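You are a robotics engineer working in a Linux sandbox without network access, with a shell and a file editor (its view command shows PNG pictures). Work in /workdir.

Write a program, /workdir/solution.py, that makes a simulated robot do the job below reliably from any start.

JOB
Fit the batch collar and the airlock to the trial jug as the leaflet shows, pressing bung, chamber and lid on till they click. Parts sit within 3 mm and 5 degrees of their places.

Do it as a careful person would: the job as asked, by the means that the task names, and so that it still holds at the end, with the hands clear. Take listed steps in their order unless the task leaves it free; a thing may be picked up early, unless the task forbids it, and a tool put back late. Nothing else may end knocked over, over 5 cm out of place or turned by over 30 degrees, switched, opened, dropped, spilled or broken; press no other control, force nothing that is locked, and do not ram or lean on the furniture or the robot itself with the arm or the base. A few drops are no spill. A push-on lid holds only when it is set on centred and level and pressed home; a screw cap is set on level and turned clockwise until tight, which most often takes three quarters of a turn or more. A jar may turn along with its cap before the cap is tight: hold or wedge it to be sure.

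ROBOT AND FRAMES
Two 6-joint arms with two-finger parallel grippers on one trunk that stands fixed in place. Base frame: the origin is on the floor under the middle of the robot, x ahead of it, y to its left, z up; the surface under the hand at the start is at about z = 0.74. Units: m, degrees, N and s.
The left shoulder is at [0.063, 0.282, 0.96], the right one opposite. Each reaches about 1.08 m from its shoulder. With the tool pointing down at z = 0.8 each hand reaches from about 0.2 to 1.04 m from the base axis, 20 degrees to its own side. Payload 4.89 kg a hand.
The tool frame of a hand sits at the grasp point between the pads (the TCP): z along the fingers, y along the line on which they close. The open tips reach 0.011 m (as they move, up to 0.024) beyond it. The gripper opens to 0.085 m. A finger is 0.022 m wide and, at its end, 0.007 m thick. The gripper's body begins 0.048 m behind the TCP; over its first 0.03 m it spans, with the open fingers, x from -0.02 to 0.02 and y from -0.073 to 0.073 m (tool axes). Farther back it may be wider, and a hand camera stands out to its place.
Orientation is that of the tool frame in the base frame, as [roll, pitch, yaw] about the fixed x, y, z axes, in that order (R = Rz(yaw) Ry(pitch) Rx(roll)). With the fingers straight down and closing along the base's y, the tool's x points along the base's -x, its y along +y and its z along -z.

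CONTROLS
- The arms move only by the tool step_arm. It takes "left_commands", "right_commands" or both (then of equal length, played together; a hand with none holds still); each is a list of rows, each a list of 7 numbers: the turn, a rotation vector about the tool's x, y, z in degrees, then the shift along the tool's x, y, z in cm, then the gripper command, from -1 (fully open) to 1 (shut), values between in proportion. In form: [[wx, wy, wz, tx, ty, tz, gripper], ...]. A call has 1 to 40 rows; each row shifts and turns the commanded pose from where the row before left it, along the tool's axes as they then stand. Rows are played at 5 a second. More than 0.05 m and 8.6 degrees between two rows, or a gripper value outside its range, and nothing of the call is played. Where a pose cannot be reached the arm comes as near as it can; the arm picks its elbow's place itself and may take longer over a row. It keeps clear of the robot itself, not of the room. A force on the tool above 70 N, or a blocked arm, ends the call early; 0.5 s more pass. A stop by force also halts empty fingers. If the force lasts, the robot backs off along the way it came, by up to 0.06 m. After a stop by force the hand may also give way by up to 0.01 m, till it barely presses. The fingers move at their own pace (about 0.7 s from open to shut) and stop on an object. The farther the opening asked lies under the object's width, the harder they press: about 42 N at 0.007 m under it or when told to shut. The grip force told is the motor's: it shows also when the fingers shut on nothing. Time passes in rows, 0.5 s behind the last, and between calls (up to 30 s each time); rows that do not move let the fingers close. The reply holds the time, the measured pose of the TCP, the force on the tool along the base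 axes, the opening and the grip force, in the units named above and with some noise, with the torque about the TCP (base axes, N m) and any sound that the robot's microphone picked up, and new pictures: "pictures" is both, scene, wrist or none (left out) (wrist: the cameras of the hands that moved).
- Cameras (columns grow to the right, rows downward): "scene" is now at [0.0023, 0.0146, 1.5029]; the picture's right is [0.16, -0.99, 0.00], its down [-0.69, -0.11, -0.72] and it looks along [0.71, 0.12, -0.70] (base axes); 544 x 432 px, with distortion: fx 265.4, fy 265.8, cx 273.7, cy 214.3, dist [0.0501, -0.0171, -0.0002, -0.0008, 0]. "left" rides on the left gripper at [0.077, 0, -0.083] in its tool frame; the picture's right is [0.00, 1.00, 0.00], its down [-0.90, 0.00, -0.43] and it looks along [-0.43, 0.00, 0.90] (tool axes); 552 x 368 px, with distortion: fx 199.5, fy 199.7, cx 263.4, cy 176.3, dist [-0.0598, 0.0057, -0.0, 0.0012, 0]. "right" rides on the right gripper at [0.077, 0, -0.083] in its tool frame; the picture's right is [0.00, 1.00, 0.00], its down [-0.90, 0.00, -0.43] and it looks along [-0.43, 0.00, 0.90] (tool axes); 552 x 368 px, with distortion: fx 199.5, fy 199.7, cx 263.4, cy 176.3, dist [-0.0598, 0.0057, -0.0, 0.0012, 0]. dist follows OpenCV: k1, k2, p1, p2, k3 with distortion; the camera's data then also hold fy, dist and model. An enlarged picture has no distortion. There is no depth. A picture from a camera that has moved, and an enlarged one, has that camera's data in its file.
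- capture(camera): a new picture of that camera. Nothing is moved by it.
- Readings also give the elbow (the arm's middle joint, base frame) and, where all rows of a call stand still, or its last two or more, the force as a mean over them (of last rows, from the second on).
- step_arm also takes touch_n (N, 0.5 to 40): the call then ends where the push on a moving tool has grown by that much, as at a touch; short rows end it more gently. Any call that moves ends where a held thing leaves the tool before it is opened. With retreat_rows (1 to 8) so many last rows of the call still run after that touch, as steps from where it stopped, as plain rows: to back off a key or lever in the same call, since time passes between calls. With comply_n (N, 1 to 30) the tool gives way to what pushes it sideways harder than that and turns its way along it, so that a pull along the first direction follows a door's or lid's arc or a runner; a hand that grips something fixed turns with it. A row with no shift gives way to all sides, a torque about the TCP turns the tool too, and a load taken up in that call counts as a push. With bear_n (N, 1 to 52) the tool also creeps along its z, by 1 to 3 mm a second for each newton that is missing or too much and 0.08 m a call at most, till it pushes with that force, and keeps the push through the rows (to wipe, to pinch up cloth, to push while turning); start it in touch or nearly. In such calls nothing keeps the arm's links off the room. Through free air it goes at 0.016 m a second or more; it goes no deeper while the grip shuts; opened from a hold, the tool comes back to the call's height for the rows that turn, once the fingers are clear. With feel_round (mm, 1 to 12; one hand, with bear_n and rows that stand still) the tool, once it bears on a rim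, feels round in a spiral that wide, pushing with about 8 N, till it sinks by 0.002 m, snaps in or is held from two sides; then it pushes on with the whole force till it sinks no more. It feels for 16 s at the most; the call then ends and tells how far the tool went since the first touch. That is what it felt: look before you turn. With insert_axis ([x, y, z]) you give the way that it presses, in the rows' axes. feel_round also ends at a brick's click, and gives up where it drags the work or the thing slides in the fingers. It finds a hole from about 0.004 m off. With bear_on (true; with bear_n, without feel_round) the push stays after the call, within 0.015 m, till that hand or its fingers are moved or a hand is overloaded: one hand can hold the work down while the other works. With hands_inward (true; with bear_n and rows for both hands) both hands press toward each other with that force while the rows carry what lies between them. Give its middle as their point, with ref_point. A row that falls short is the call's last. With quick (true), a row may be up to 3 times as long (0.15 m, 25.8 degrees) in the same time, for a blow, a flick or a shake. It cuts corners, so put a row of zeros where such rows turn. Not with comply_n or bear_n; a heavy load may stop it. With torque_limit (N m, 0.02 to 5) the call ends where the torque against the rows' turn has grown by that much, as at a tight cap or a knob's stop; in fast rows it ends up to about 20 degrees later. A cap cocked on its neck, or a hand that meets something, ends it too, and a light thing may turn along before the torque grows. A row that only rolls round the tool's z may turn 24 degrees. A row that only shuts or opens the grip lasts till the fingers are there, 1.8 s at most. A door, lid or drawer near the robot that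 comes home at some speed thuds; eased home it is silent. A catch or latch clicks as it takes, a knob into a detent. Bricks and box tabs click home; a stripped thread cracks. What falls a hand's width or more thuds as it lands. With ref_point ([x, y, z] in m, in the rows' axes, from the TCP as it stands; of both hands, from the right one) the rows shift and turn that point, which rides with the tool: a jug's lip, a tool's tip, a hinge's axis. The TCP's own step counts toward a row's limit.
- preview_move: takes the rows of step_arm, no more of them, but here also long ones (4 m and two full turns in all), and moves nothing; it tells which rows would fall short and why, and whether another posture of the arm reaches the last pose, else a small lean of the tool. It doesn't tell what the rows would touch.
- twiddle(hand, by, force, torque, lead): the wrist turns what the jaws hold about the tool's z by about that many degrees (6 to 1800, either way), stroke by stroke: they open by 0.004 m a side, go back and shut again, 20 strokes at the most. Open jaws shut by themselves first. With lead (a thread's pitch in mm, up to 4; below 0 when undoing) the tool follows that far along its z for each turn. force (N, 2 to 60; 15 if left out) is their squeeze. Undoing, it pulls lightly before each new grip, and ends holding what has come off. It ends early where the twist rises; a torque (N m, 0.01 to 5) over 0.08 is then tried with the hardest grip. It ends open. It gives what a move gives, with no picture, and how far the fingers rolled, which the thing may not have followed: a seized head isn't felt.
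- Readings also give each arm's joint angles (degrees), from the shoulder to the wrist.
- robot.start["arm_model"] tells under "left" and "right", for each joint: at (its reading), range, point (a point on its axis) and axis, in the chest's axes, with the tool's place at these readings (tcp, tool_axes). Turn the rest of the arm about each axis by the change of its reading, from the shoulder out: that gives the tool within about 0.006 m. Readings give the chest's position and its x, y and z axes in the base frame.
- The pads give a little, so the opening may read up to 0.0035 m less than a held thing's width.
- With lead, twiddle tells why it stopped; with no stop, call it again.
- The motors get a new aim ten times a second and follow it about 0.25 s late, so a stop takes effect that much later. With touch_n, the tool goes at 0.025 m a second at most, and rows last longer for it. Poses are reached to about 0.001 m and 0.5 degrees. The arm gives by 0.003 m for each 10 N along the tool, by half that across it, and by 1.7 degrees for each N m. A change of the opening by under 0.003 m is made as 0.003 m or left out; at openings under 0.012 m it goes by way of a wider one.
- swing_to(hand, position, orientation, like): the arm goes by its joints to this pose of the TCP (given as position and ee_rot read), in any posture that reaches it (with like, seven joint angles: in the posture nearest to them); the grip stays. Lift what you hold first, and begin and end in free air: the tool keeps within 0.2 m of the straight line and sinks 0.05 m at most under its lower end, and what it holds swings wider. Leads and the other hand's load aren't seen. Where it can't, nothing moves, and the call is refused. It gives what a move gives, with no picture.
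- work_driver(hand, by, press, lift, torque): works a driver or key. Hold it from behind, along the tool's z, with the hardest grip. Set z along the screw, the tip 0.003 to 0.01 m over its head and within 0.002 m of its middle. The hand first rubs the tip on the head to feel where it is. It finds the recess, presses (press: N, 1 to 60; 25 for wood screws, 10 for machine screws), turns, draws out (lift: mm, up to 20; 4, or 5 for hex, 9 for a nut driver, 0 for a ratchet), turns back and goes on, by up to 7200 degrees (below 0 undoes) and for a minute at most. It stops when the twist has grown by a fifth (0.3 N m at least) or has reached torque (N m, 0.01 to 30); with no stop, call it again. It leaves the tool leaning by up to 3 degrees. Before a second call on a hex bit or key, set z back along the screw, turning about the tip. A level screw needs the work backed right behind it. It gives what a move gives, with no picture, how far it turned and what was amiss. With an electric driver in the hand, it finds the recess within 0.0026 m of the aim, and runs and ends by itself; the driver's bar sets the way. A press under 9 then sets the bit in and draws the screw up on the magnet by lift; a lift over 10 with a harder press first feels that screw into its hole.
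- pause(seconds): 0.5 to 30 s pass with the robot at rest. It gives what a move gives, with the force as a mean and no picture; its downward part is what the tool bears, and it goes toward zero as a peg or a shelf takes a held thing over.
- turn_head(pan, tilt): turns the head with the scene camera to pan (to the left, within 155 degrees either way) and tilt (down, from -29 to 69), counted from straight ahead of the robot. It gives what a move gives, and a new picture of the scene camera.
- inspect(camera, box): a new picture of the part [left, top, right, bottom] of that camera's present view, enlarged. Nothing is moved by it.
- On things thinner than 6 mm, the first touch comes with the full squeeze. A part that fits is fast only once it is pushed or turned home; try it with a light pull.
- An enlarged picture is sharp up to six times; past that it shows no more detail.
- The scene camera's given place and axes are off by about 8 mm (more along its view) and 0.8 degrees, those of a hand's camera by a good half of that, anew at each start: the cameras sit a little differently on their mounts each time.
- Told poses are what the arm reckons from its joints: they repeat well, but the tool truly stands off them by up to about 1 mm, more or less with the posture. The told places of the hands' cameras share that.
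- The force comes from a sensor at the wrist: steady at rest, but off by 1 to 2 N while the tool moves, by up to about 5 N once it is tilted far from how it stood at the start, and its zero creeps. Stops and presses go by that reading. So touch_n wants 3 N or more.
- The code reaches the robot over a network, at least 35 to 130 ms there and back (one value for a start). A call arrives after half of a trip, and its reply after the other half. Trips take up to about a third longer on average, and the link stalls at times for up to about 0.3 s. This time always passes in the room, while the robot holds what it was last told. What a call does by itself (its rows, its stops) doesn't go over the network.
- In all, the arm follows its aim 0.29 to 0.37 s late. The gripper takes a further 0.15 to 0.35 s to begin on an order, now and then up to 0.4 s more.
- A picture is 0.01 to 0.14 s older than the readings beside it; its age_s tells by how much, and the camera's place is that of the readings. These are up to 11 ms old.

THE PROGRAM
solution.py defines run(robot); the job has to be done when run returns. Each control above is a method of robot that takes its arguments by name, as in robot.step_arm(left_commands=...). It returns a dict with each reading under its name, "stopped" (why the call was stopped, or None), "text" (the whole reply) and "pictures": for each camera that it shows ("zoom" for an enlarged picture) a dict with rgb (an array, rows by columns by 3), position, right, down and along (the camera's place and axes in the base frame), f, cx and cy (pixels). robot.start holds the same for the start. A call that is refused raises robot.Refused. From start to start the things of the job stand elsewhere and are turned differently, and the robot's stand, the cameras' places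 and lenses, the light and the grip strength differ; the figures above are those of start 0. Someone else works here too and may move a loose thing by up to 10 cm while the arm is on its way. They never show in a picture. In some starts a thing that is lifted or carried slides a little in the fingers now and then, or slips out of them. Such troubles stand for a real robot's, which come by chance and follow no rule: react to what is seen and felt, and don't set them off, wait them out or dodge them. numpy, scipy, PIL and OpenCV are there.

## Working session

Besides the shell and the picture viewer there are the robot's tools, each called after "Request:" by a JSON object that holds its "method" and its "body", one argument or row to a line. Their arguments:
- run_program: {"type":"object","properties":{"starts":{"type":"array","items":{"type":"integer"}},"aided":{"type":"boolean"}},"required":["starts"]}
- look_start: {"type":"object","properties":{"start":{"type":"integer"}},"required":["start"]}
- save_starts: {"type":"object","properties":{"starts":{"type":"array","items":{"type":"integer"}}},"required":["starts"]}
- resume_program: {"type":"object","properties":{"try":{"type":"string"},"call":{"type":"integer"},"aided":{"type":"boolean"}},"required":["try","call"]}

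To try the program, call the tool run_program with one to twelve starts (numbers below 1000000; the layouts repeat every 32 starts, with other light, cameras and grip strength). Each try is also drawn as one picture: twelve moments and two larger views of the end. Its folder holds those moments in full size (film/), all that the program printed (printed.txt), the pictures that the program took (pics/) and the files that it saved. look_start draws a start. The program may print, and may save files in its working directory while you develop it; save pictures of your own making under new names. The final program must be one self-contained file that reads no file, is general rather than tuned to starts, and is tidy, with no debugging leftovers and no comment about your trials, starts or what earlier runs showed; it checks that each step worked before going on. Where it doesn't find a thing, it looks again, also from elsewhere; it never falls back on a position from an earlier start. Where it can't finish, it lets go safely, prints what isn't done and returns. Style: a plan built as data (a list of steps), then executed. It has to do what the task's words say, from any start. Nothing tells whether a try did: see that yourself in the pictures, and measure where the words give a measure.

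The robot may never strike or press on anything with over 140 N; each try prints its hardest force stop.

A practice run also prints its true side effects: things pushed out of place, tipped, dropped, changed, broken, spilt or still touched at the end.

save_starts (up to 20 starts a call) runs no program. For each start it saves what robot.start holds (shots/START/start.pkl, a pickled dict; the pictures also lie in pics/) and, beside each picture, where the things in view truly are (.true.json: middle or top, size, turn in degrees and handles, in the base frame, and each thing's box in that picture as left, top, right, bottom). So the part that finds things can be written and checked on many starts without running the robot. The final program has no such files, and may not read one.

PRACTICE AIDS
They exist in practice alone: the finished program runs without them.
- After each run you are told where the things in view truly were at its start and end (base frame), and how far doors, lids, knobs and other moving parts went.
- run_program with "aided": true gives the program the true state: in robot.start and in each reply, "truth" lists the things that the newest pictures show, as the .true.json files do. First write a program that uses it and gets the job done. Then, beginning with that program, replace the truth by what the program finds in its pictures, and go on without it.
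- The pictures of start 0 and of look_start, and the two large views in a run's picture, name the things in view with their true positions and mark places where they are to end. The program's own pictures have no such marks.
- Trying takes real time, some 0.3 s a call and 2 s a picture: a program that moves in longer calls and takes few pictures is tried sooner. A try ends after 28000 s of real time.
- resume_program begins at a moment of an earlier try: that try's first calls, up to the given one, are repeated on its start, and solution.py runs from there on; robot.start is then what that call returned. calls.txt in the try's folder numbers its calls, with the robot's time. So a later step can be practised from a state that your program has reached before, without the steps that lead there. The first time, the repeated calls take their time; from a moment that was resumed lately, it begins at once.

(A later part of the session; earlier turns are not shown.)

View /workdir/dev/m.png

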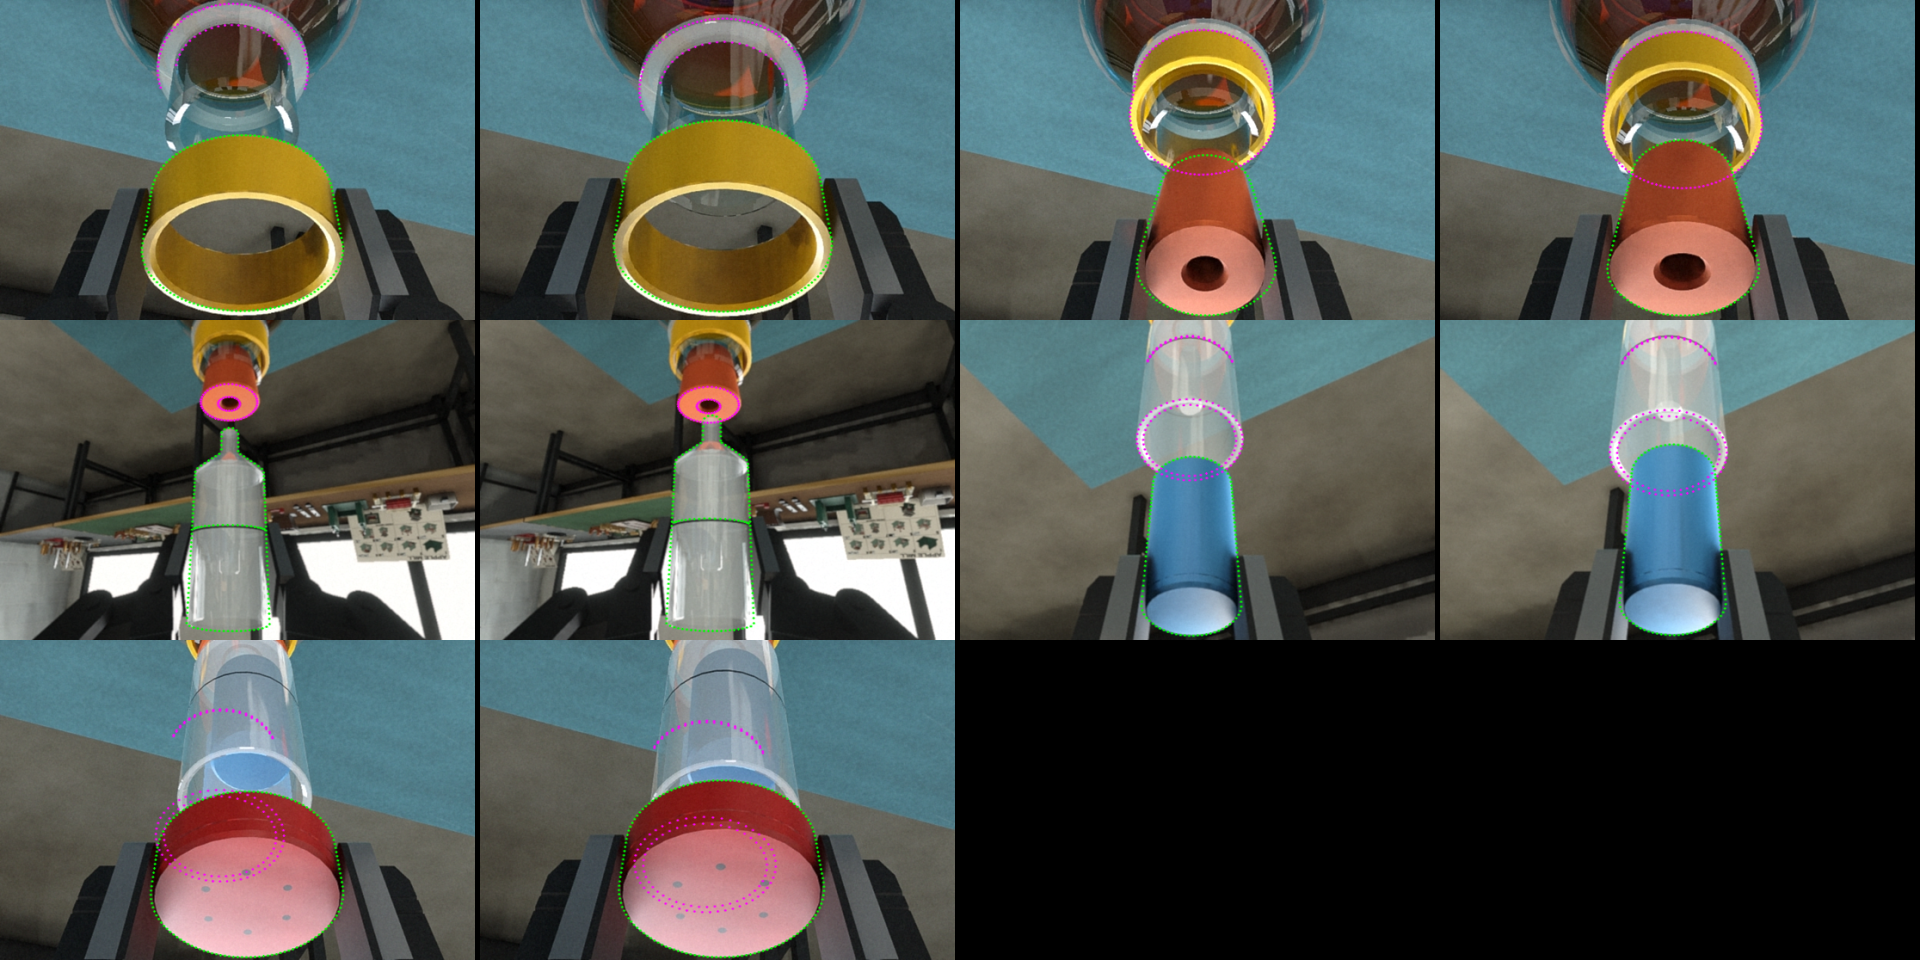

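```bash
cd /workdir && ls src dev runs && wc -l src/*.py && cat dev/build.sh && cat src/01_shapes.py src/02_vision.py
```

```text
dev:
aid.py
all.py
base.py
build.sh
cols.py
hooks.py
kin0.py
lay.py
load.py
m.png
meas.py
mont.py
t.py
t_cal.py
t_cal2.py
t_ch.py
t_meas.py
t_plan.py
t_sur.py
t_sur2.py
t_syn.py

runs:
002_start1
003_start0
004_start0
005_start0
006_start0
007_start0
007_start11
007_start14
007_start2
007_start4
007_start6
007_start7
007_start9
008_start14

src:
01_shapes.py
02_vision.py
03_measure.py
04_bench.py
05_arm.py
06_rig.py
07_grasps.py
08_skills.py
09_plan.py
  157 src/01_shapes.py
  273 src/02_vision.py
  138 src/03_measure.py
  189 src/04_bench.py
  165 src/05_arm.py
  153 src/06_rig.py
  177 src/07_grasps.py
  226 src/08_skills.py
   22 src/09_plan.py
 1500 total
#!/bin/sh
cd /workdir; cat src/*.py > solution.py
for f in "$@"; do cat dev/$f.py >> solution.py; done
python3 -m py_compile solution.py; wc -l solution.py
"""Fit the batch collar and the airlock to the trial jug, in the leaflet's order."""
from dataclasses import dataclass, field, replace

import cv2
import numpy as np
from scipy import ndimage
from scipy.optimize import least_squares
from scipy.spatial.transform import Rotation

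# ---------------------------------------------------------------- geometry

UP = np.array([0.0, 0.0, 1.0])
TABLE = 0.74
HANDS = ("left", "right")


class Setback(Exception):
    """An attempt did not work out; the step may be tried again."""


class Stuck(Exception):
    """The job cannot go on."""


def unit(v):
    return v / np.maximum(np.linalg.norm(v, axis=-1, keepdims=True), 1e-12)


def turn(vector):
    return Rotation.from_rotvec(vector).as_matrix()


def heading(degrees):
    return np.array([np.cos(np.radians(degrees)), np.sin(np.radians(degrees)), 0.0])


def angle_between(a, b):
    return np.degrees(np.arccos(np.clip(a @ b, -1, 1)))


def turn_onto(a, b):
    """The least rotation that takes direction a to direction b."""
    return turn(unit(np.cross(a, b)) * np.radians(angle_between(a, b)))


def across(axis):
    """Two unit vectors square to an axis and to each other."""
    first = unit(np.cross(axis, np.eye(3)[np.argmin(np.abs(axis))]))
    return first, np.cross(axis, first)


def lattice(low, high, step):
    axes = [np.arange(a, b + step / 2, step) for a, b in zip(low, high)]
    return np.stack(np.meshgrid(*axes, indexing="ij"), -1).astype(np.float32)


def pointing(yaw, tilt):
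    """Tool axes: fingers down, leant toward the heading yaw by tilt, closing level."""
    return turn(UP * np.radians(yaw)) @ turn([0, -np.radians(tilt), 0]) @ np.diag([-1.0, 1, -1])


@dataclass
class Pose:
    """The place and the axes of a tool."""
    at: np.ndarray
    axes: np.ndarray

    def point(self, local):
        return self.at + np.asarray(local) @ self.axes.T

    def shifted(self, by):
        return Pose(self.at + by, self.axes)

    def carrying(self, local):
        return Pose(self.point(local.at), self.axes @ local.axes)


@dataclass
class Place:
    """Where a round thing is: the middle of its lower end, and its axis from there."""
    foot: np.ndarray
    axis: np.ndarray

    def point(self, height):
        return self.foot + height * self.axis

    def within(self, pose):
        return Place((self.foot - pose.at) @ pose.axes, self.axis @ pose.axes)

    def carried_by(self, pose):
        return Place(pose.point(self.foot), pose.axes @ self.axis)

    def ring(self, radius, height, count=64):
        a, b = across(self.axis)
        angles = np.linspace(0, 2 * np.pi, count, endpoint=False)[:, None]
        return self.point(height) + radius * (np.cos(angles) * a + np.sin(angles) * b)


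@dataclass(frozen=True)
class Shape:
    """A round thing as convex pieces, each a list of (radius, height) from its lower end."""
    name: str
    pieces: tuple

    @property
    def height(self):
        return max(h for piece in self.pieces for _, h in piece)

    @property
    def radius(self):
        return max(r for piece in self.pieces for r, _ in piece)

    def width(self, height):
        return 2 * max(np.interp(height, *np.transpose(piece)[::-1], left=0, right=0)
                       for piece in self.pieces)

    def middle(self, place):
        return place.point(self.height / 2)

    def clouds(self, place):
        return [np.vstack([place.ring(r, h) for r, h in piece]) for piece in self.pieces]

    def resting(self, xy, axis):
        """Its place on the table with its middle over xy."""
        place = Place(np.array([xy[0], xy[1], 0.0]) - axis * self.height / 2, axis)
        lowest = min(cloud[:, 2].min() for cloud in self.clouds(place))
        return Place(place.foot + (TABLE - lowest) * UP, axis)


def shape(name, *pieces_mm):
    return Shape(name, tuple(tuple((r / 1000, h / 1000) for r, h in p) for p in pieces_mm))


COLLAR = shape("batch collar", [(23.2, 0), (23.7, 0.5), (23.7, 17.5), (23.2, 18)])
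BUNG = shape("drilled bung", [(12.5, 0), (13.4, 1.3), (17, 31), (16, 32)])
CHAMBER = shape("airlock chamber", [(7.8, 16.7), (17.8, 25.8), (17.8, 95)],
                [(3.6, 0), (4.55, 1), (4.55, 20)])
BELL = shape("float bell", [(12, 0), (12, 43), (11, 44)])
LID = shape("vented lid", [(21, 0), (21, 12), (20, 13)])
JUG = shape("trial jug", [(57, 0), (57, 150), (48, 172), (37, 190), (25, 204), (25, 210)],
            [(19, 210), (19, 240)])
PARTS = (COLLAR, BUNG, CHAMBER, BELL, LID)

FLANGE = shape("flange", [(24.8, 207.3), (24.8, 210)])
NECK_RADIUS, BUNG_FACE, BUNG_HOLE, CHAMBER_BORE = 0.019, 0.0165, 0.0064, 0.0156
FILL_LINE, STEM_HOLD = 0.056, 0.004
LEAFLET_WIDTH, LEAFLET_DEPTHS, LEAFLET_HEIGHTS = 0.42, (0, 0.139, 0.193), (0, 0.265, 0)

PAD_WIDTH, PAD_LENGTH, PAD_RUBBER, PAD_CORNER = 0.022, 0.0375, 0.0015, 0.005
FULL_OPENING = 0.0852
CAMERA_MOUNT = Pose(np.array([0.077, 0, -0.083]),
                    Rotation.from_euler("xyz", [-25.5, 0, 90], degrees=True).as_matrix())


def tip_reach(opening):
    """How far the finger tips stand beyond the TCP; the links swing them out as they shut."""
    return np.sqrt(0.0571 ** 2 - (opening / 2 - 0.0053) ** 2) - 0.0323


# ---------------------------------------------------------------- pictures

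class Camera:
    """A camera's place, axes (right, down, along) and lens."""

    def __init__(self, pose, picture, size):
        self.pose, self.size = pose, size
        self.focal = np.array([picture["f"], picture.get("fy", picture["f"])])
        self.centre = np.array([picture["cx"], picture["cy"]])
        self.dist = picture.get("dist")

    def project(self, points):
        local = (np.asarray(points) - self.pose.at) @ self.pose.axes
        xy = local[..., :2] / np.maximum(local[..., 2:], 1e-4)
        if self.dist is not None:
            k1, k2, p1, p2, k3 = self.dist
            x, y = xy[..., 0], xy[..., 1]
            r2 = np.minimum(x * x + y * y, 5.0)
            gain = 1 + r2 * (k1 + r2 * (k2 + r2 * k3))
            xy = np.stack([x * gain + 2 * p1 * x * y + p2 * (r2 + 2 * x * x),
                           y * gain + p1 * (r2 + 2 * y * y) + 2 * p2 * x * y], -1)
        return xy * self.focal + self.centre

    def shows(self, pixels, border=0):
        return ((pixels >= border) & (pixels <= np.array(self.size) - 1 - border)).all(-1)

    def scale(self, point):
        """Pixels to a metre at that point."""
        return self.focal[0] / max((point - self.pose.at) @ self.pose.axes[:, 2], 1e-3)


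def corrected(pose, offset):
    return pose.carrying(Pose(offset[:3], turn(offset[3:])))


def ramp(value, low, high):
    return np.clip((value - low) / (high - low), 0, 1)


def sample(image, pixels):
    grid = np.atleast_2d(pixels)[None] if pixels.ndim < 3 else pixels
    values = cv2.remap(image, grid.astype(np.float32), None, cv2.INTER_LINEAR,
                       borderMode=cv2.BORDER_REPLICATE)
    return values[0] if pixels.ndim < 3 else values


class View(Camera):
    """A picture, its colours told relative to the table top's."""

    def __init__(self, pose, picture, table_tint=None):
        super().__init__(pose, picture, picture["rgb"].shape[1::-1])
        self.hidden = np.zeros(self.size[::-1], bool)
        self.rgb = cv2.GaussianBlur(picture["rgb"].astype(np.float32), (0, 0), 0.8)
        log = np.log(self.rgb + 6)
        self.light, self.pale = log[..., 1], log.min(-1)
        tint = np.stack([log[..., 0] - log[..., 1], log[..., 2] - log[..., 1]], -1)
        self.table_tint = self.teal_of(tint) if table_tint is None else table_tint
        self.red, self.blue = np.moveaxis((tint - self.table_tint).astype(np.float32), -1, 0)

    def teal_of(self, tint):
        teal = ((np.abs(tint[..., 0] + 0.55) < 0.33) & (np.abs(tint[..., 1] - 0.07) < 0.18)
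                & (self.light > 3.7))
        return np.median(tint[teal], 0) if teal.any() else np.array([-0.42, 0.08])

    def table(self):
        return (np.abs(self.red) < 0.11) & (np.abs(self.blue) < 0.075) & (self.light > 3.3) & ~self.hidden

    def hide(self, centres, radii):
        """Mark the pixels behind these balls as showing nothing of the bench."""
        mask = self.hidden.astype(np.uint8)
        for centre, radius in zip(centres, radii):
            depth = (centre - self.pose.at) @ self.pose.axes[:, 2]
            if depth > radius:
                stretch = np.linalg.norm(centre - self.pose.at) / depth
                cv2.circle(mask, np.round(self.project(centre)).astype(int).tolist(),
                           int(radius * self.scale(centre) * stretch), 1, -1)
        self.hidden = mask > 0

    def likeness(self, thing):
        """For each pixel, from 0 to 1, how much its colour is that thing's."""
        red, blue = self.red - 0.42, self.blue + 0.085
        strength, hue = np.hypot(red, blue), np.degrees(np.arctan2(blue, red))
        if thing is BELL:
            return ramp(self.blue, 0.05, 0.12) * ramp(self.red, 0.3, 0.15) * ramp(self.light, 3, 3.4)
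        if thing is CHAMBER:
            table = self.table()
            level = np.median(self.light[table]) if table.any() else self.light.mean()
            return (ramp(self.red, 0.1, 0.25) * ramp(strength, 0.4, 0.25)
                    * ramp(self.light - level, -0.1, 0.15))
        low, high = {COLLAR: (-115, -55), BUNG: (-50, -12), LID: (-16, 20), JUG: (-90, 20)}[thing]
        return (ramp(strength, 0.15, 0.35) * ramp(hue, low - 5, low + 5)
                * ramp(hue, high + 5, high - 5))


# ---------------------------------------------------------------- outlines

@dataclass
class Edges:
    """Points of a model that show as edges, with the way out of it in the picture."""
    points: np.ndarray
    normals: np.ndarray

    def only(self, keep):
        return Edges(self.points[keep], self.normals[keep])

    @staticmethod
    def joined(several):
        return Edges(np.vstack([e.points for e in several]), np.vstack([e.normals for e in several]))


def hull_of(camera, cloud):
    pixels = camera.project(cloud)
    corners = cv2.convexHull(pixels.astype(np.float32), returnPoints=False)[:, 0]
    return cloud[corners], pixels[corners]


def depth_in(camera, cloud, pixels):
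    """How many pixels each of these lies inside the outline of a convex cloud."""
    _, corners = hull_of(camera, cloud)
    normals = unit(np.roll(corners, -1, 0) - corners)[:, ::-1] * [1, -1]
    return ((corners * normals).sum(1) - pixels @ normals.T).min(1)


def outline(camera, clouds, spacing=5.0):
    """The edges of the joint outline of convex clouds."""
    found = []
    for cloud in clouds:
        points, pixels = hull_of(camera, cloud)
        sides = np.roll(pixels, -1, 0) - pixels
        ends = np.concatenate([[0], np.cumsum(np.linalg.norm(sides, axis=1))])
        along = np.linspace(0, ends[-1], int(np.clip(ends[-1] / spacing, 24, 200)), endpoint=False)
        side = np.searchsorted(ends, along, "right") - 1
        share = ((along - ends[side]) / np.diff(ends)[side])[:, None]
        edges = Edges(points[side] * (1 - share) + np.roll(points, -1, 0)[side] * share,
                      unit(sides[side])[:, ::-1] * [1, -1])
        for other in clouds:
            if other is not cloud:
                edges = edges.only(depth_in(camera, other, camera.project(edges.points)) < -1)
        found.append(edges)
    return Edges.joined(found)


def circle(camera, place, radius, height, outward=0, upward=0, near=-1.0):
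    """The edges of a circle round an axis whose outside lies outward or upward of it.

    Only that arc is kept which faces the camera by more than near, from -1 to 1.
    """
    points = place.ring(radius, height, int(np.clip(radius * 3000, 24, 72)))
    out, pixels = unit(points - place.point(height)), camera.project(points)
    normals = unit(np.roll(pixels, -1, 0) - np.roll(pixels, 1, 0))[:, ::-1] * [1, -1]
    outside = camera.project(points + 0.001 * (outward * out + upward * place.axis)) - pixels
    edges = Edges(points, normals * np.sign((outside * normals).sum(1))[:, None])
    return edges.only(out @ sideways(camera, place) >= near)


def sideways(camera, place):
    """The direction from an axis to a camera."""
    to_camera = camera.pose.at - place.foot
    return unit(to_camera - (to_camera @ place.axis) * place.axis)


def find_edges(view, inside, edges, reach):
    """Along each normal, the pixel where the inside ends, and how plain that edge is."""
    pixels = view.project(edges.points)
    steps = np.arange(-reach - 3, reach + 3.01, 0.5)
    lines = pixels[:, None] + steps[None, :, None] * edges.normals[:, None]
    within, colour = sample(inside, lines), sample(view.rgb, lines)
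    fall = (within[:, :-12] - within[:, 12:] + within[:, 3:-9] - within[:, 9:-3]) / 2
    change = np.linalg.norm(np.sqrt(colour[:, 4:-8]) - np.sqrt(colour[:, 8:-4]), axis=-1)
    score = (np.maximum(fall, 0) + 0.02) * np.sqrt(change) * (1 - 0.4 * (steps[6:-6] / reach) ** 2)
    best = score.argmax(1)
    rows = np.arange(len(best))
    window = colour[rows[:, None], best[:, None] + np.arange(13)]
    inner, outer = window[:, :2].mean(1, keepdims=True), window[:, -2:].mean(1, keepdims=True)
    share = ((window - outer) * (inner - outer)).sum(-1) / (((inner - outer) ** 2).sum(-1) + 1e-6)
    offset = steps[best + 6] + np.clip(share, 0, 1).sum(1) * 0.5 - 3.25
    found = pixels + offset[:, None] * edges.normals
    return found, ramp(score[rows, best], 0.03, 0.3) * view.shows(found, 3)


def fit_edges(view, inside, model, spread, reach):
    """Fit a model's values, zero give or take spread, to the edges in a picture.

    model(values) gives its edges and a function from other values to their pixels.
    Returns the values and the share of the edges that the picture bears out.
    """
    values = np.zeros(len(spread))
    for span in (reach, reach, max(reach / 2, 3), max(reach / 4, 3), 3, 3):
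        edges, pixels_at = model(values)
        if len(edges.points) < 8:
            return values, 0.0
        found, weight = find_edges(view, inside, edges, np.ceil(span))
        for _ in range(5):
            pixels = pixels_at(values)
            miss = ((found - pixels) * edges.normals).sum(1)
            slope = np.column_stack([((pixels_at(values + 0.01 * step) - pixels) * edges.normals).sum(1)
                                     for step in np.diag(spread)]) / 0.01
            trust = weight / (1 + (4 * miss / span) ** 2) ** 2 / (span / 2) ** 2
            values = values + spread * np.linalg.solve(
                slope.T @ (trust[:, None] * slope) + np.eye(len(spread)),
                slope.T @ (trust * miss) - values / spread)
    seen = view.shows(pixels, 3)
    return values, ((np.abs(miss) < 1.8) & (weight > 0.3)).sum() / max(seen.sum(), len(seen) / 2)


def moved(place, pivot, frame, values):
    """A place shifted, and turned about a pivot, along the axes of a frame."""
    rotation = turn(frame @ values[3:])
    return Place(pivot + frame @ values[:3] + rotation @ (place.foot - pivot), rotation @ place.axis)


def fit_place(view, inside, edges_of, place, pivot, frame, spread, reach):
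    """The place near the given one where edges_of(place) meets the picture's edges."""
    def model(values):
        edges = edges_of(moved(place, pivot, frame, values))
        arms = (edges.points - pivot - frame @ values[:3]) @ turn(frame @ values[3:])
        return edges, lambda v: view.project(pivot + frame @ v[:3] + arms @ turn(frame @ v[3:]).T)

    spread = np.concatenate([spread[:3], np.radians(spread[3:])])
    values, quality = fit_edges(view, inside, model, spread, max(3, reach * view.scale(pivot)))
    return moved(place, pivot, frame, values), quality


def seek_place(view, inside, edges_of, place, pivot, frame, spans):
    """The place that meets the edges best within spans: along the frame's axes, and about its y."""
    edges, best = edges_of(place), (-np.inf, None)
    if len(edges.points) < 8:
        return place
    spans, steps = np.array(spans, float), np.array([0.001, 0.001, 0.001, 2.0])
    counts = np.round(spans / steps)
    step = max(2.0, 0.0009 * view.scale(pivot)) * edges.normals
    shifts = lattice(-counts[:3], counts[:3], 1).reshape(-1, 3) * steps[:3]
    for tilt in np.arange(-counts[3], counts[3] + 1) * steps[3]:
        points = pivot + (edges.points - pivot) @ turn(frame[:, 1] * np.radians(tilt)).T
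        pixels = view.project(points + (shifts @ frame.T)[:, None])
        fall = np.clip(sample(inside, pixels - step) - sample(inside, pixels + step), -0.1, 0.4)
        score = (fall.mean(1) - 0.03 * ((shifts / np.maximum(spans[:3], 0.001)) ** 2).sum(1)
                 - 0.03 * (tilt / max(spans[3], 1)) ** 2)
        if score.max() > best[0]:
            best = score.max(), np.r_[shifts[score.argmax()], 0, np.radians(tilt), 0]
    return moved(place, pivot, frame, best[1])


def silhouette(camera, clouds, shrink=1):
    mask = np.zeros((camera.size[1] // shrink, camera.size[0] // shrink), np.uint8)
    for cloud in clouds:
        corners = np.clip((hull_of(camera, cloud)[1] + 0.5) / shrink - 0.5, -4000, 4000)
        cv2.fillConvexPoly(mask, np.round(corners * 8).astype(np.int32), 1, shift=3)
    return mask


def best_shift(inside, mask, rim, reach, shrink):
    """The shift in pixels that fills a mask best and leaves its rim empty, and that contrast."""
    small = cv2.resize(inside, mask.shape[::-1], interpolation=cv2.INTER_AREA)
    rim, reach = max(1, round(rim / shrink)), max(1, round(reach / shrink))
    border = cv2.dilate(mask, np.ones((2 * rim + 1, 2 * rim + 1))) - mask
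    if not mask.any() or not border.any():
        return np.zeros(2), 0.0
    left, top, width, height = cv2.boundingRect(mask + border)
    kernel = (mask / mask.sum() - border / border.sum())[top:top + height, left:left + width]
    padded = np.pad(small, reach)[top:top + height + 2 * reach, left:left + width + 2 * reach]
    _, contrast, _, at = cv2.minMaxLoc(cv2.matchTemplate(padded, kernel.astype(np.float32),
                                                         cv2.TM_CCORR))
    return (np.array(at) - reach) * shrink, contrast


def level_shift(camera, point, pixels):
    """The level shift of a point that moves it by so many pixels."""
    def miss(xy):
        return camera.project(point + [*xy, 0]) - camera.project(point) - pixels
    return np.array([*least_squares(miss, [0, 0], x_scale=0.01).x, 0])
```

```bash
cd /workdir && cat src/03_measure.py src/04_bench.py
```

```text
# ---------------------------------------------------------------- measuring

def pad_cloud(side):
    """The corners of an open finger's rubber pad, in the tool frame."""
    tip, arc = tip_reach(FULL_OPENING), np.linspace(0, np.pi / 2, 7)
    corner = np.column_stack([PAD_WIDTH / 2 - PAD_CORNER * (1 - np.cos(arc)),
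                              tip - PAD_CORNER * (1 - np.sin(arc))])
    half = np.vstack([corner, [PAD_WIDTH / 2, tip - PAD_LENGTH]])
    face = np.vstack([half, half * [-1, 1]])
    return np.vstack([np.insert(face, 1, side * (FULL_OPENING / 2 + depth), axis=1)
                      for depth in (0, PAD_RUBBER)])


def calibrate(picture, table_tint):
    """Where a hand's camera truly sits in the tool frame, by a picture of the open fingers."""
    view = View(CAMERA_MOUNT, picture, table_tint)
    finger = (0.5 * ramp(view.red, 0.1, 0.3) - np.minimum(view.light, 4.9)).astype(np.float32)
    pads = [pad_cloud(side) for side in (-1, 1)]

    def pad_edges(pad):
        edges = outline(view, [pad], 2.5)
        return edges.only(edges.points[:, 2] > pad[:, 2].min() + 0.004)

    def pixels_at(points, offset):
        return Camera(corrected(CAMERA_MOUNT, offset), picture, view.size).project(points)

    shifts = np.stack(np.meshgrid(*[np.arange(-50, 51, 2.0)] * 2), -1).reshape(-1, 1, 2)
    points, targets = [], []
    for pad in pads:
        edges = pad_edges(pad)
        pixels = view.project(edges.points) + shifts
        fall = sample(finger, pixels - 3 * edges.normals) - sample(finger, pixels + 3 * edges.normals)
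        points.append(edges.points)
        targets.append(pixels[np.clip(fall, -0.5, 0.5).mean(1).argmax()])
    points, targets = np.vstack(points), np.vstack(targets)
    rough = least_squares(lambda v: (pixels_at(points, np.r_[v, 0, 0, 0]) - targets).ravel(),
                          np.zeros(3), x_scale=0.001).x
    rough = np.r_[rough, 0, 0, 0]

    def model(values):
        view.pose = corrected(CAMERA_MOUNT, rough + values)
        edges = Edges.joined([pad_edges(pad) for pad in pads])
        return edges, lambda v: pixels_at(edges.points, rough + v)

    values, quality = fit_edges(view, finger, model, np.array([0.003] * 3 + [0.008] * 3), 8)
    return corrected(CAMERA_MOUNT, rough + values), quality


def filled(likeness):
    return np.maximum(likeness, ndimage.binary_fill_holes(likeness > 0.5)).astype(np.float32)


def resting_axes(part):
    """The ways a part may rest on the table: on its side, and on either end if it can."""
    rise = np.radians(-6.9 if part is BUNG else 0)
    lying = [np.cos(rise) * heading(yaw) - np.sin(rise) * UP for yaw in range(0, 360, 15)]
    return {CHAMBER: lying + [-UP], BUNG: [UP, -UP] + lying}.get(part, [UP] + lying[:12])


def locate(view, part, near, reach):
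    """The place of a part that rests on the table within reach of a point, or None."""
    inside, scale = filled(view.likeness(part)), view.scale(near)
    shrink = int(np.clip(scale / 1200, 1, 4))

    def matched(place, span):
        mask = silhouette(view, part.clouds(place), shrink)
        shift, contrast = best_shift(inside, mask, 0.004 * scale, span * scale, shrink)
        return contrast, Place(place.foot + level_shift(view, part.middle(place), shift), place.axis)

    rough = sorted((matched(part.resting(near, axis), reach) for axis in resting_axes(part)),
                   key=lambda match: -match[0])
    best, best_quality = None, 0.68
    for contrast, place in rough[:4]:
        if contrast < max(0.3, rough[0][0] - 0.15):
            break
        place = matched(place, 0.005)[1]
        swing = 8 if abs(place.axis[2]) < 0.5 else 0.1
        place, quality = fit_place(view, inside, lambda p: outline(view, part.clouds(p)), place,
                                   part.middle(place), np.eye(3),
                                   [0.004, 0.004, 0.0007, 0.3, 0.3, swing], 0.004)
        if quality > best_quality:
            best, best_quality = place, quality
    return best


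def fill_line(view, place):
    return [circle(view, place, CHAMBER.radius, FILL_LINE + side * 0.0004, upward=-side, near=0.35)
            for side in (-1, 1)]


def measure_held(view, tool, part, place):
    """The place of a part that the fingers hold near the given one, and how plainly it shows."""
    def edges_of(place):
        edges = outline(view, part.clouds(place))
        return Edges.joined([edges, *fill_line(view, place)]) if part is CHAMBER else edges

    inside = 2 * view.pale if part is CHAMBER else filled(view.likeness(part)) + 0.3 * view.light
    pivot = place.point(np.clip((tool.point([0, 0, 0.012]) - place.foot) @ place.axis, 0, part.height))
    place = seek_place(view, inside, edges_of, place, pivot, tool.axes, [0.011, 0, 0.011, 20])
    return fit_place(view, inside, edges_of, place, pivot, tool.axes,
                     [0.002, 0.0007, 0.002, 1.5, 3, 1.5], 0.0015)


def marks(view, thing, place):
    """The edges by which a thing of the jug's stack is known from above."""
    if thing is JUG:
        rim = outline(view, FLANGE.clouds(place))
        rim = rim.only((rim.points - place.foot) @ sideways(view, place) > -0.006)
        return Edges.joined([rim, circle(view, place, NECK_RADIUS, FLANGE.height, -1, near=0.2)])
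    if thing is BUNG:
        return Edges.joined([circle(view, place, BUNG_FACE, BUNG.height, 1),
                             circle(view, place, BUNG_HOLE, BUNG.height, -1)])
    if thing is CHAMBER:
        return Edges.joined([circle(view, place, CHAMBER.radius, CHAMBER.height, 1),
                             circle(view, place, CHAMBER_BORE, CHAMBER.height, -1), *fill_line(view, place)])
    if thing is BELL:
        return circle(view, place, BELL.radius - 0.0003, BELL.height - 0.0003, 1)
    return outline(view, thing.clouds(place))


def measure_stacked(view, thing, place, reach, screens=()):
    """The place of an upright thing within reach of the given one, and how plainly it shows."""
    def edges_of(place):
        edges = marks(view, thing, place)
        for cloud in screens:
            edges = edges.only(depth_in(view, cloud, view.project(edges.points)) < -5)
        return edges

    if thing in (JUG, CHAMBER):
        inside = 2 * view.pale
    else:
        inside = view.likeness(thing) * (view.light - 3 if thing is BUNG else 1)
    inside, pivot = inside.astype(np.float32), place.point(thing.height)
    place = seek_place(view, inside, edges_of, place, pivot, np.eye(3), [reach, reach, 0, 0])
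    return fit_place(view, inside, edges_of, place, pivot, np.eye(3),
                     [0.002, 0.002, 0.0006, 0.3, 0.3, 0.01], 0.0012)


# ---------------------------------------------------------------- the bench

BENCH_LOW, BENCH_HIGH = np.array([0.15, -0.65, TABLE]), np.array([1.25, 0.9, TABLE + 0.27])
CELL = 0.01


def read_at(view, image, points):
    """The values of an image where these points show; zero for points out of view."""
    pixels = view.project(points)
    seen = view.shows(pixels)
    columns, rows = np.round(pixels[seen]).astype(int).T
    values = np.zeros(seen.shape, np.float32)
    values[seen] = image[rows, columns]
    return values


CELLS = lattice(BENCH_LOW, BENCH_HIGH, CELL)


def carve(solid, view):
    """Clear the cells that a view sees bare table through."""
    bare = cv2.distanceTransform(view.table().astype(np.uint8), cv2.DIST_L2, 3)
    points = CELLS[solid]
    depth = np.maximum((points - view.pose.at) @ view.pose.axes[:, 2], 0.02)
    solid[solid] = read_at(view, bare, points) < 0.7 + 0.004 * view.focal[0] / depth


def table_top(solid):
    patches, _ = ndimage.label(ndimage.binary_opening(~solid[..., 0], iterations=2))
    if not patches.any():
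        raise Setback("the table was not seen")
    largest = patches == np.bincount(patches[patches > 0]).argmax()
    top = np.zeros(largest.shape, np.uint8)
    corners = cv2.boxPoints(cv2.minAreaRect(cv2.findNonZero(largest.astype(np.uint8))))
    return cv2.fillConvexPoly(top, np.round(corners).astype(np.int32), 1) > 0


def trim_leaflets(solid, top):
    """Give the leaflets' stands their true shape, as the views cannot see all round them."""
    def measures(points, yaw):
        return -points @ heading(yaw)[:2], np.abs(points @ heading(yaw + 90)[:2]) - LEAFLET_WIDTH / 2

    offsets, yaws = lattice([-0.3, -0.3], [0.3, 0.3], CELL), np.arange(-30, 31, 1.5)
    contrast = []
    for yaw in yaws:
        depth, beyond = measures(offsets, yaw)
        outside = np.maximum(-depth, beyond) - 0.006
        core = ramp(outside, 0.005, -0.005) * (outside > -0.03) * (depth < 0.12)
        rim = ramp(outside, -0.005, 0.005) * (outside < 0.025) * (depth < 0.12)
        contrast.append(cv2.filter2D((solid[..., 0] & top).astype(np.float32), -1,
                                     core / core.sum() - rim / rim.sum(), borderType=cv2.BORDER_CONSTANT))
    contrast, stands = np.array(contrast), np.zeros_like(solid)
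    while contrast.max() > 0.6:
        best, row, column = np.unravel_index(contrast.argmax(), contrast.shape)
        depth, beyond = measures(CELLS[:, :, 0, :2] - CELLS[row, column, 0, :2], yaws[best])
        solid[(depth > -0.02) & (beyond < 0.03)] = False
        roof = np.max([np.interp(depth + slack, LEAFLET_DEPTHS, LEAFLET_HEIGHTS, -1, -1)
                       for slack in (-0.005, 0, 0.005)], 0)
        stands |= (CELLS[..., 2] - TABLE < roof[..., None] + 0.003) & (beyond < 0.004)[..., None]
        contrast[:, beyond < 0.15] = 0
    return solid | stands


def sightings(views, thing, top, jug=None):
    """Where on the table the views agree on a patch of a thing's colour and size, best first."""
    step = CELL / 2
    spots = lattice(BENCH_LOW[:2], BENCH_HIGH[:2], step)
    heights = (0.02, 0.07, 0.12) if thing is JUG else (min(thing.height / 2, thing.radius),)
    votes = np.zeros(spots.shape[:2], np.float32)
    for view in views:
        likeness = view.likeness(thing).astype(np.float32)
        if thing is JUG:
            likeness = cv2.morphologyEx(likeness, cv2.MORPH_CLOSE, np.ones((7, 7)))
        else:
            likeness = filled(likeness * small_patches(view, likeness, thing))
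        votes += np.min([read_at(view, likeness, np.insert(spots, 2, TABLE + h, axis=2))
                         for h in heights], 0) / len(views)
    offsets = lattice([-0.08, -0.08], [0.08, 0.08], step)
    half_length = 0.022 if thing is CHAMBER else 0
    contrast = np.zeros_like(votes)
    for yaw in range(0, 180, 15 if thing is CHAMBER else 180):
        way = heading(yaw)[:2]
        along = np.clip(offsets @ way, -half_length, half_length)
        beyond = np.linalg.norm(offsets - along[..., None] * way, axis=-1) - thing.radius
        core, rim = beyond < -0.002, (beyond > 0.005) & (beyond < 0.018)
        contrast = np.maximum(contrast, cv2.filter2D(votes, -1, core / core.sum() - rim / rim.sum()))
    contrast *= np.kron(top, np.ones((2, 2)))[:votes.shape[0], :votes.shape[1]]
    if jug is not None:
        gap = np.linalg.norm(spots - jug[:2], axis=-1)
        contrast *= (gap > JUG.radius) * (1 - 0.6 * ramp(gap, 0.35, 0.5))
    found = []
    while len(found) < 3 and contrast.max() > 0.07:
        best = spots[np.unravel_index(contrast.argmax(), contrast.shape)]
        found.append(np.array([*best, TABLE + heights[0]], float))
        contrast[np.linalg.norm(spots - best, axis=-1) < 0.05] = 0
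    return found


def small_patches(view, likeness, thing):
    """The patches of a colour that stand against the table and are about that thing's size."""
    count, labels, stats, _ = cv2.connectedComponentsWithStats((likeness > 0.4).astype(np.uint8))
    grown = cv2.dilate(labels.astype(np.uint16), np.ones((9, 9)))
    rim = (labels == 0) & (grown > 0)
    on_table = (np.bincount(grown[rim], view.table()[rim], count)
                / np.maximum(np.bincount(grown[rim], minlength=count), 1))
    area = (2 * thing.radius * max(thing.height, 2 * thing.radius)
            * (view.focal[0] / (view.pose.at[2] - TABLE)) ** 2)
    keep = (on_table > 0.15) & (stats[:, 4] > 0.1 * area) & (stats[:, 4] < 3 * area)
    keep[0] = False
    return cv2.dilate(keep[labels].astype(np.uint8), np.ones((3, 3)))


def gap_to(thing, place, points):
    """How far these points lie outside a round thing, taken as a stack of cones."""
    height = (points - place.foot) @ place.axis
    out = np.linalg.norm(points - place.foot - height[..., None] * place.axis, axis=-1)
    gaps = []
    for piece in thing.pieces:
        for (r0, h0), (r1, h1) in zip(piece, piece[1:]):
            if h1 - h0 > 0.002:
                side = (out - np.interp(height, (h0, h1), (r0, r1))) * (h1 - h0) / np.hypot(h1 - h0, r1 - r0)
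                end = np.maximum(h0 - height, height - h1)
                gaps.append(np.hypot(np.maximum(side, 0), np.maximum(end, 0))
                            + np.minimum(np.maximum(side, end), 0))
    return np.min(gaps, 0)


class Bench:
    """What is known of the table: its extent, the fixed clutter, and the job's things."""

    def __init__(self):
        self.places, self.leads, self.fitted = {}, {}, []
        self.top = self.solid = None
        self.gaps = np.zeros(CELLS.shape[:3])

    def chart(self, views, loose):
        """Take in a survey: the clutter, the jug, and leads to where each loose part is."""
        solid = np.ones(CELLS.shape[:3], bool)
        for view in views:
            carve(solid, view)
        top = table_top(solid)
        jugs = sightings(views, JUG, top)
        if not jugs:
            raise Setback("the jug was not seen")
        self.top, self.solid = top, trim_leaflets(solid, top)
        for part in loose:
            self.leads[part] = sightings(views, part, self.top, jugs[0])
            self.places.pop(part, None)
        self.note(JUG, JUG.resting(jugs[0], UP))

    def put(self, thing, place):
        """Record a thing's place; the parts that sit on the jug go along with it."""
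        if thing is JUG and JUG in self.places:
            for part in self.fitted:
                self.places[part] = Place(self.places[part].foot + place.foot - self.places[JUG].foot, UP)
        self.places[thing] = place

    def note(self, thing, place):
        """Record a thing found in the survey, and keep as clutter whatever else stands there."""
        self.put(thing, place)
        level = CELLS[:, :, 0].copy()
        level[..., 2] = min(thing.middle(place)[2], TABLE + 0.05)
        self.solid[gap_to(thing, place, level) < (0.028 if thing is JUG else 0.013)] = False
        footprint = self.solid[..., 0] & ndimage.binary_erosion(self.top, iterations=3)
        footprint = ndimage.binary_opening(footprint, np.ones((2, 2)))
        clutter = self.solid & ndimage.binary_dilation(footprint, iterations=2)[..., None]
        clutter[..., 0] &= footprint
        for level in range(1, clutter.shape[2]):
            clutter[..., level] &= ndimage.binary_dilation(clutter[..., level - 1])
        self.gaps = ndimage.distance_transform_edt(~clutter) * CELL - CELL / 4

    def gap(self, points, skip=()):
        """How far these points are from all that stands on the table."""
        near = np.clip(points, BENCH_LOW, BENCH_HIGH)
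        cells = np.moveaxis((near - BENCH_LOW) / CELL, -1, 0)
        gaps = np.hypot(ndimage.map_coordinates(self.gaps, cells, order=1, mode="nearest"),
                        np.linalg.norm(points - near, axis=-1))
        for thing, place in self.places.items():
            if thing not in skip:
                gaps = np.minimum(gaps, gap_to(thing, place, points))
        return gaps

    def free_spots(self, room, skip=()):
        """Points of the table top with so much room round them."""
        inner = ndimage.distance_transform_edt(np.pad(self.top, 1))[1:-1, 1:-1] * CELL > room
        spots = CELLS[::3, ::3, 0][inner[::3, ::3]].astype(float)
        return spots[self.gap(spots + 0.01 * UP, skip) > room]
```

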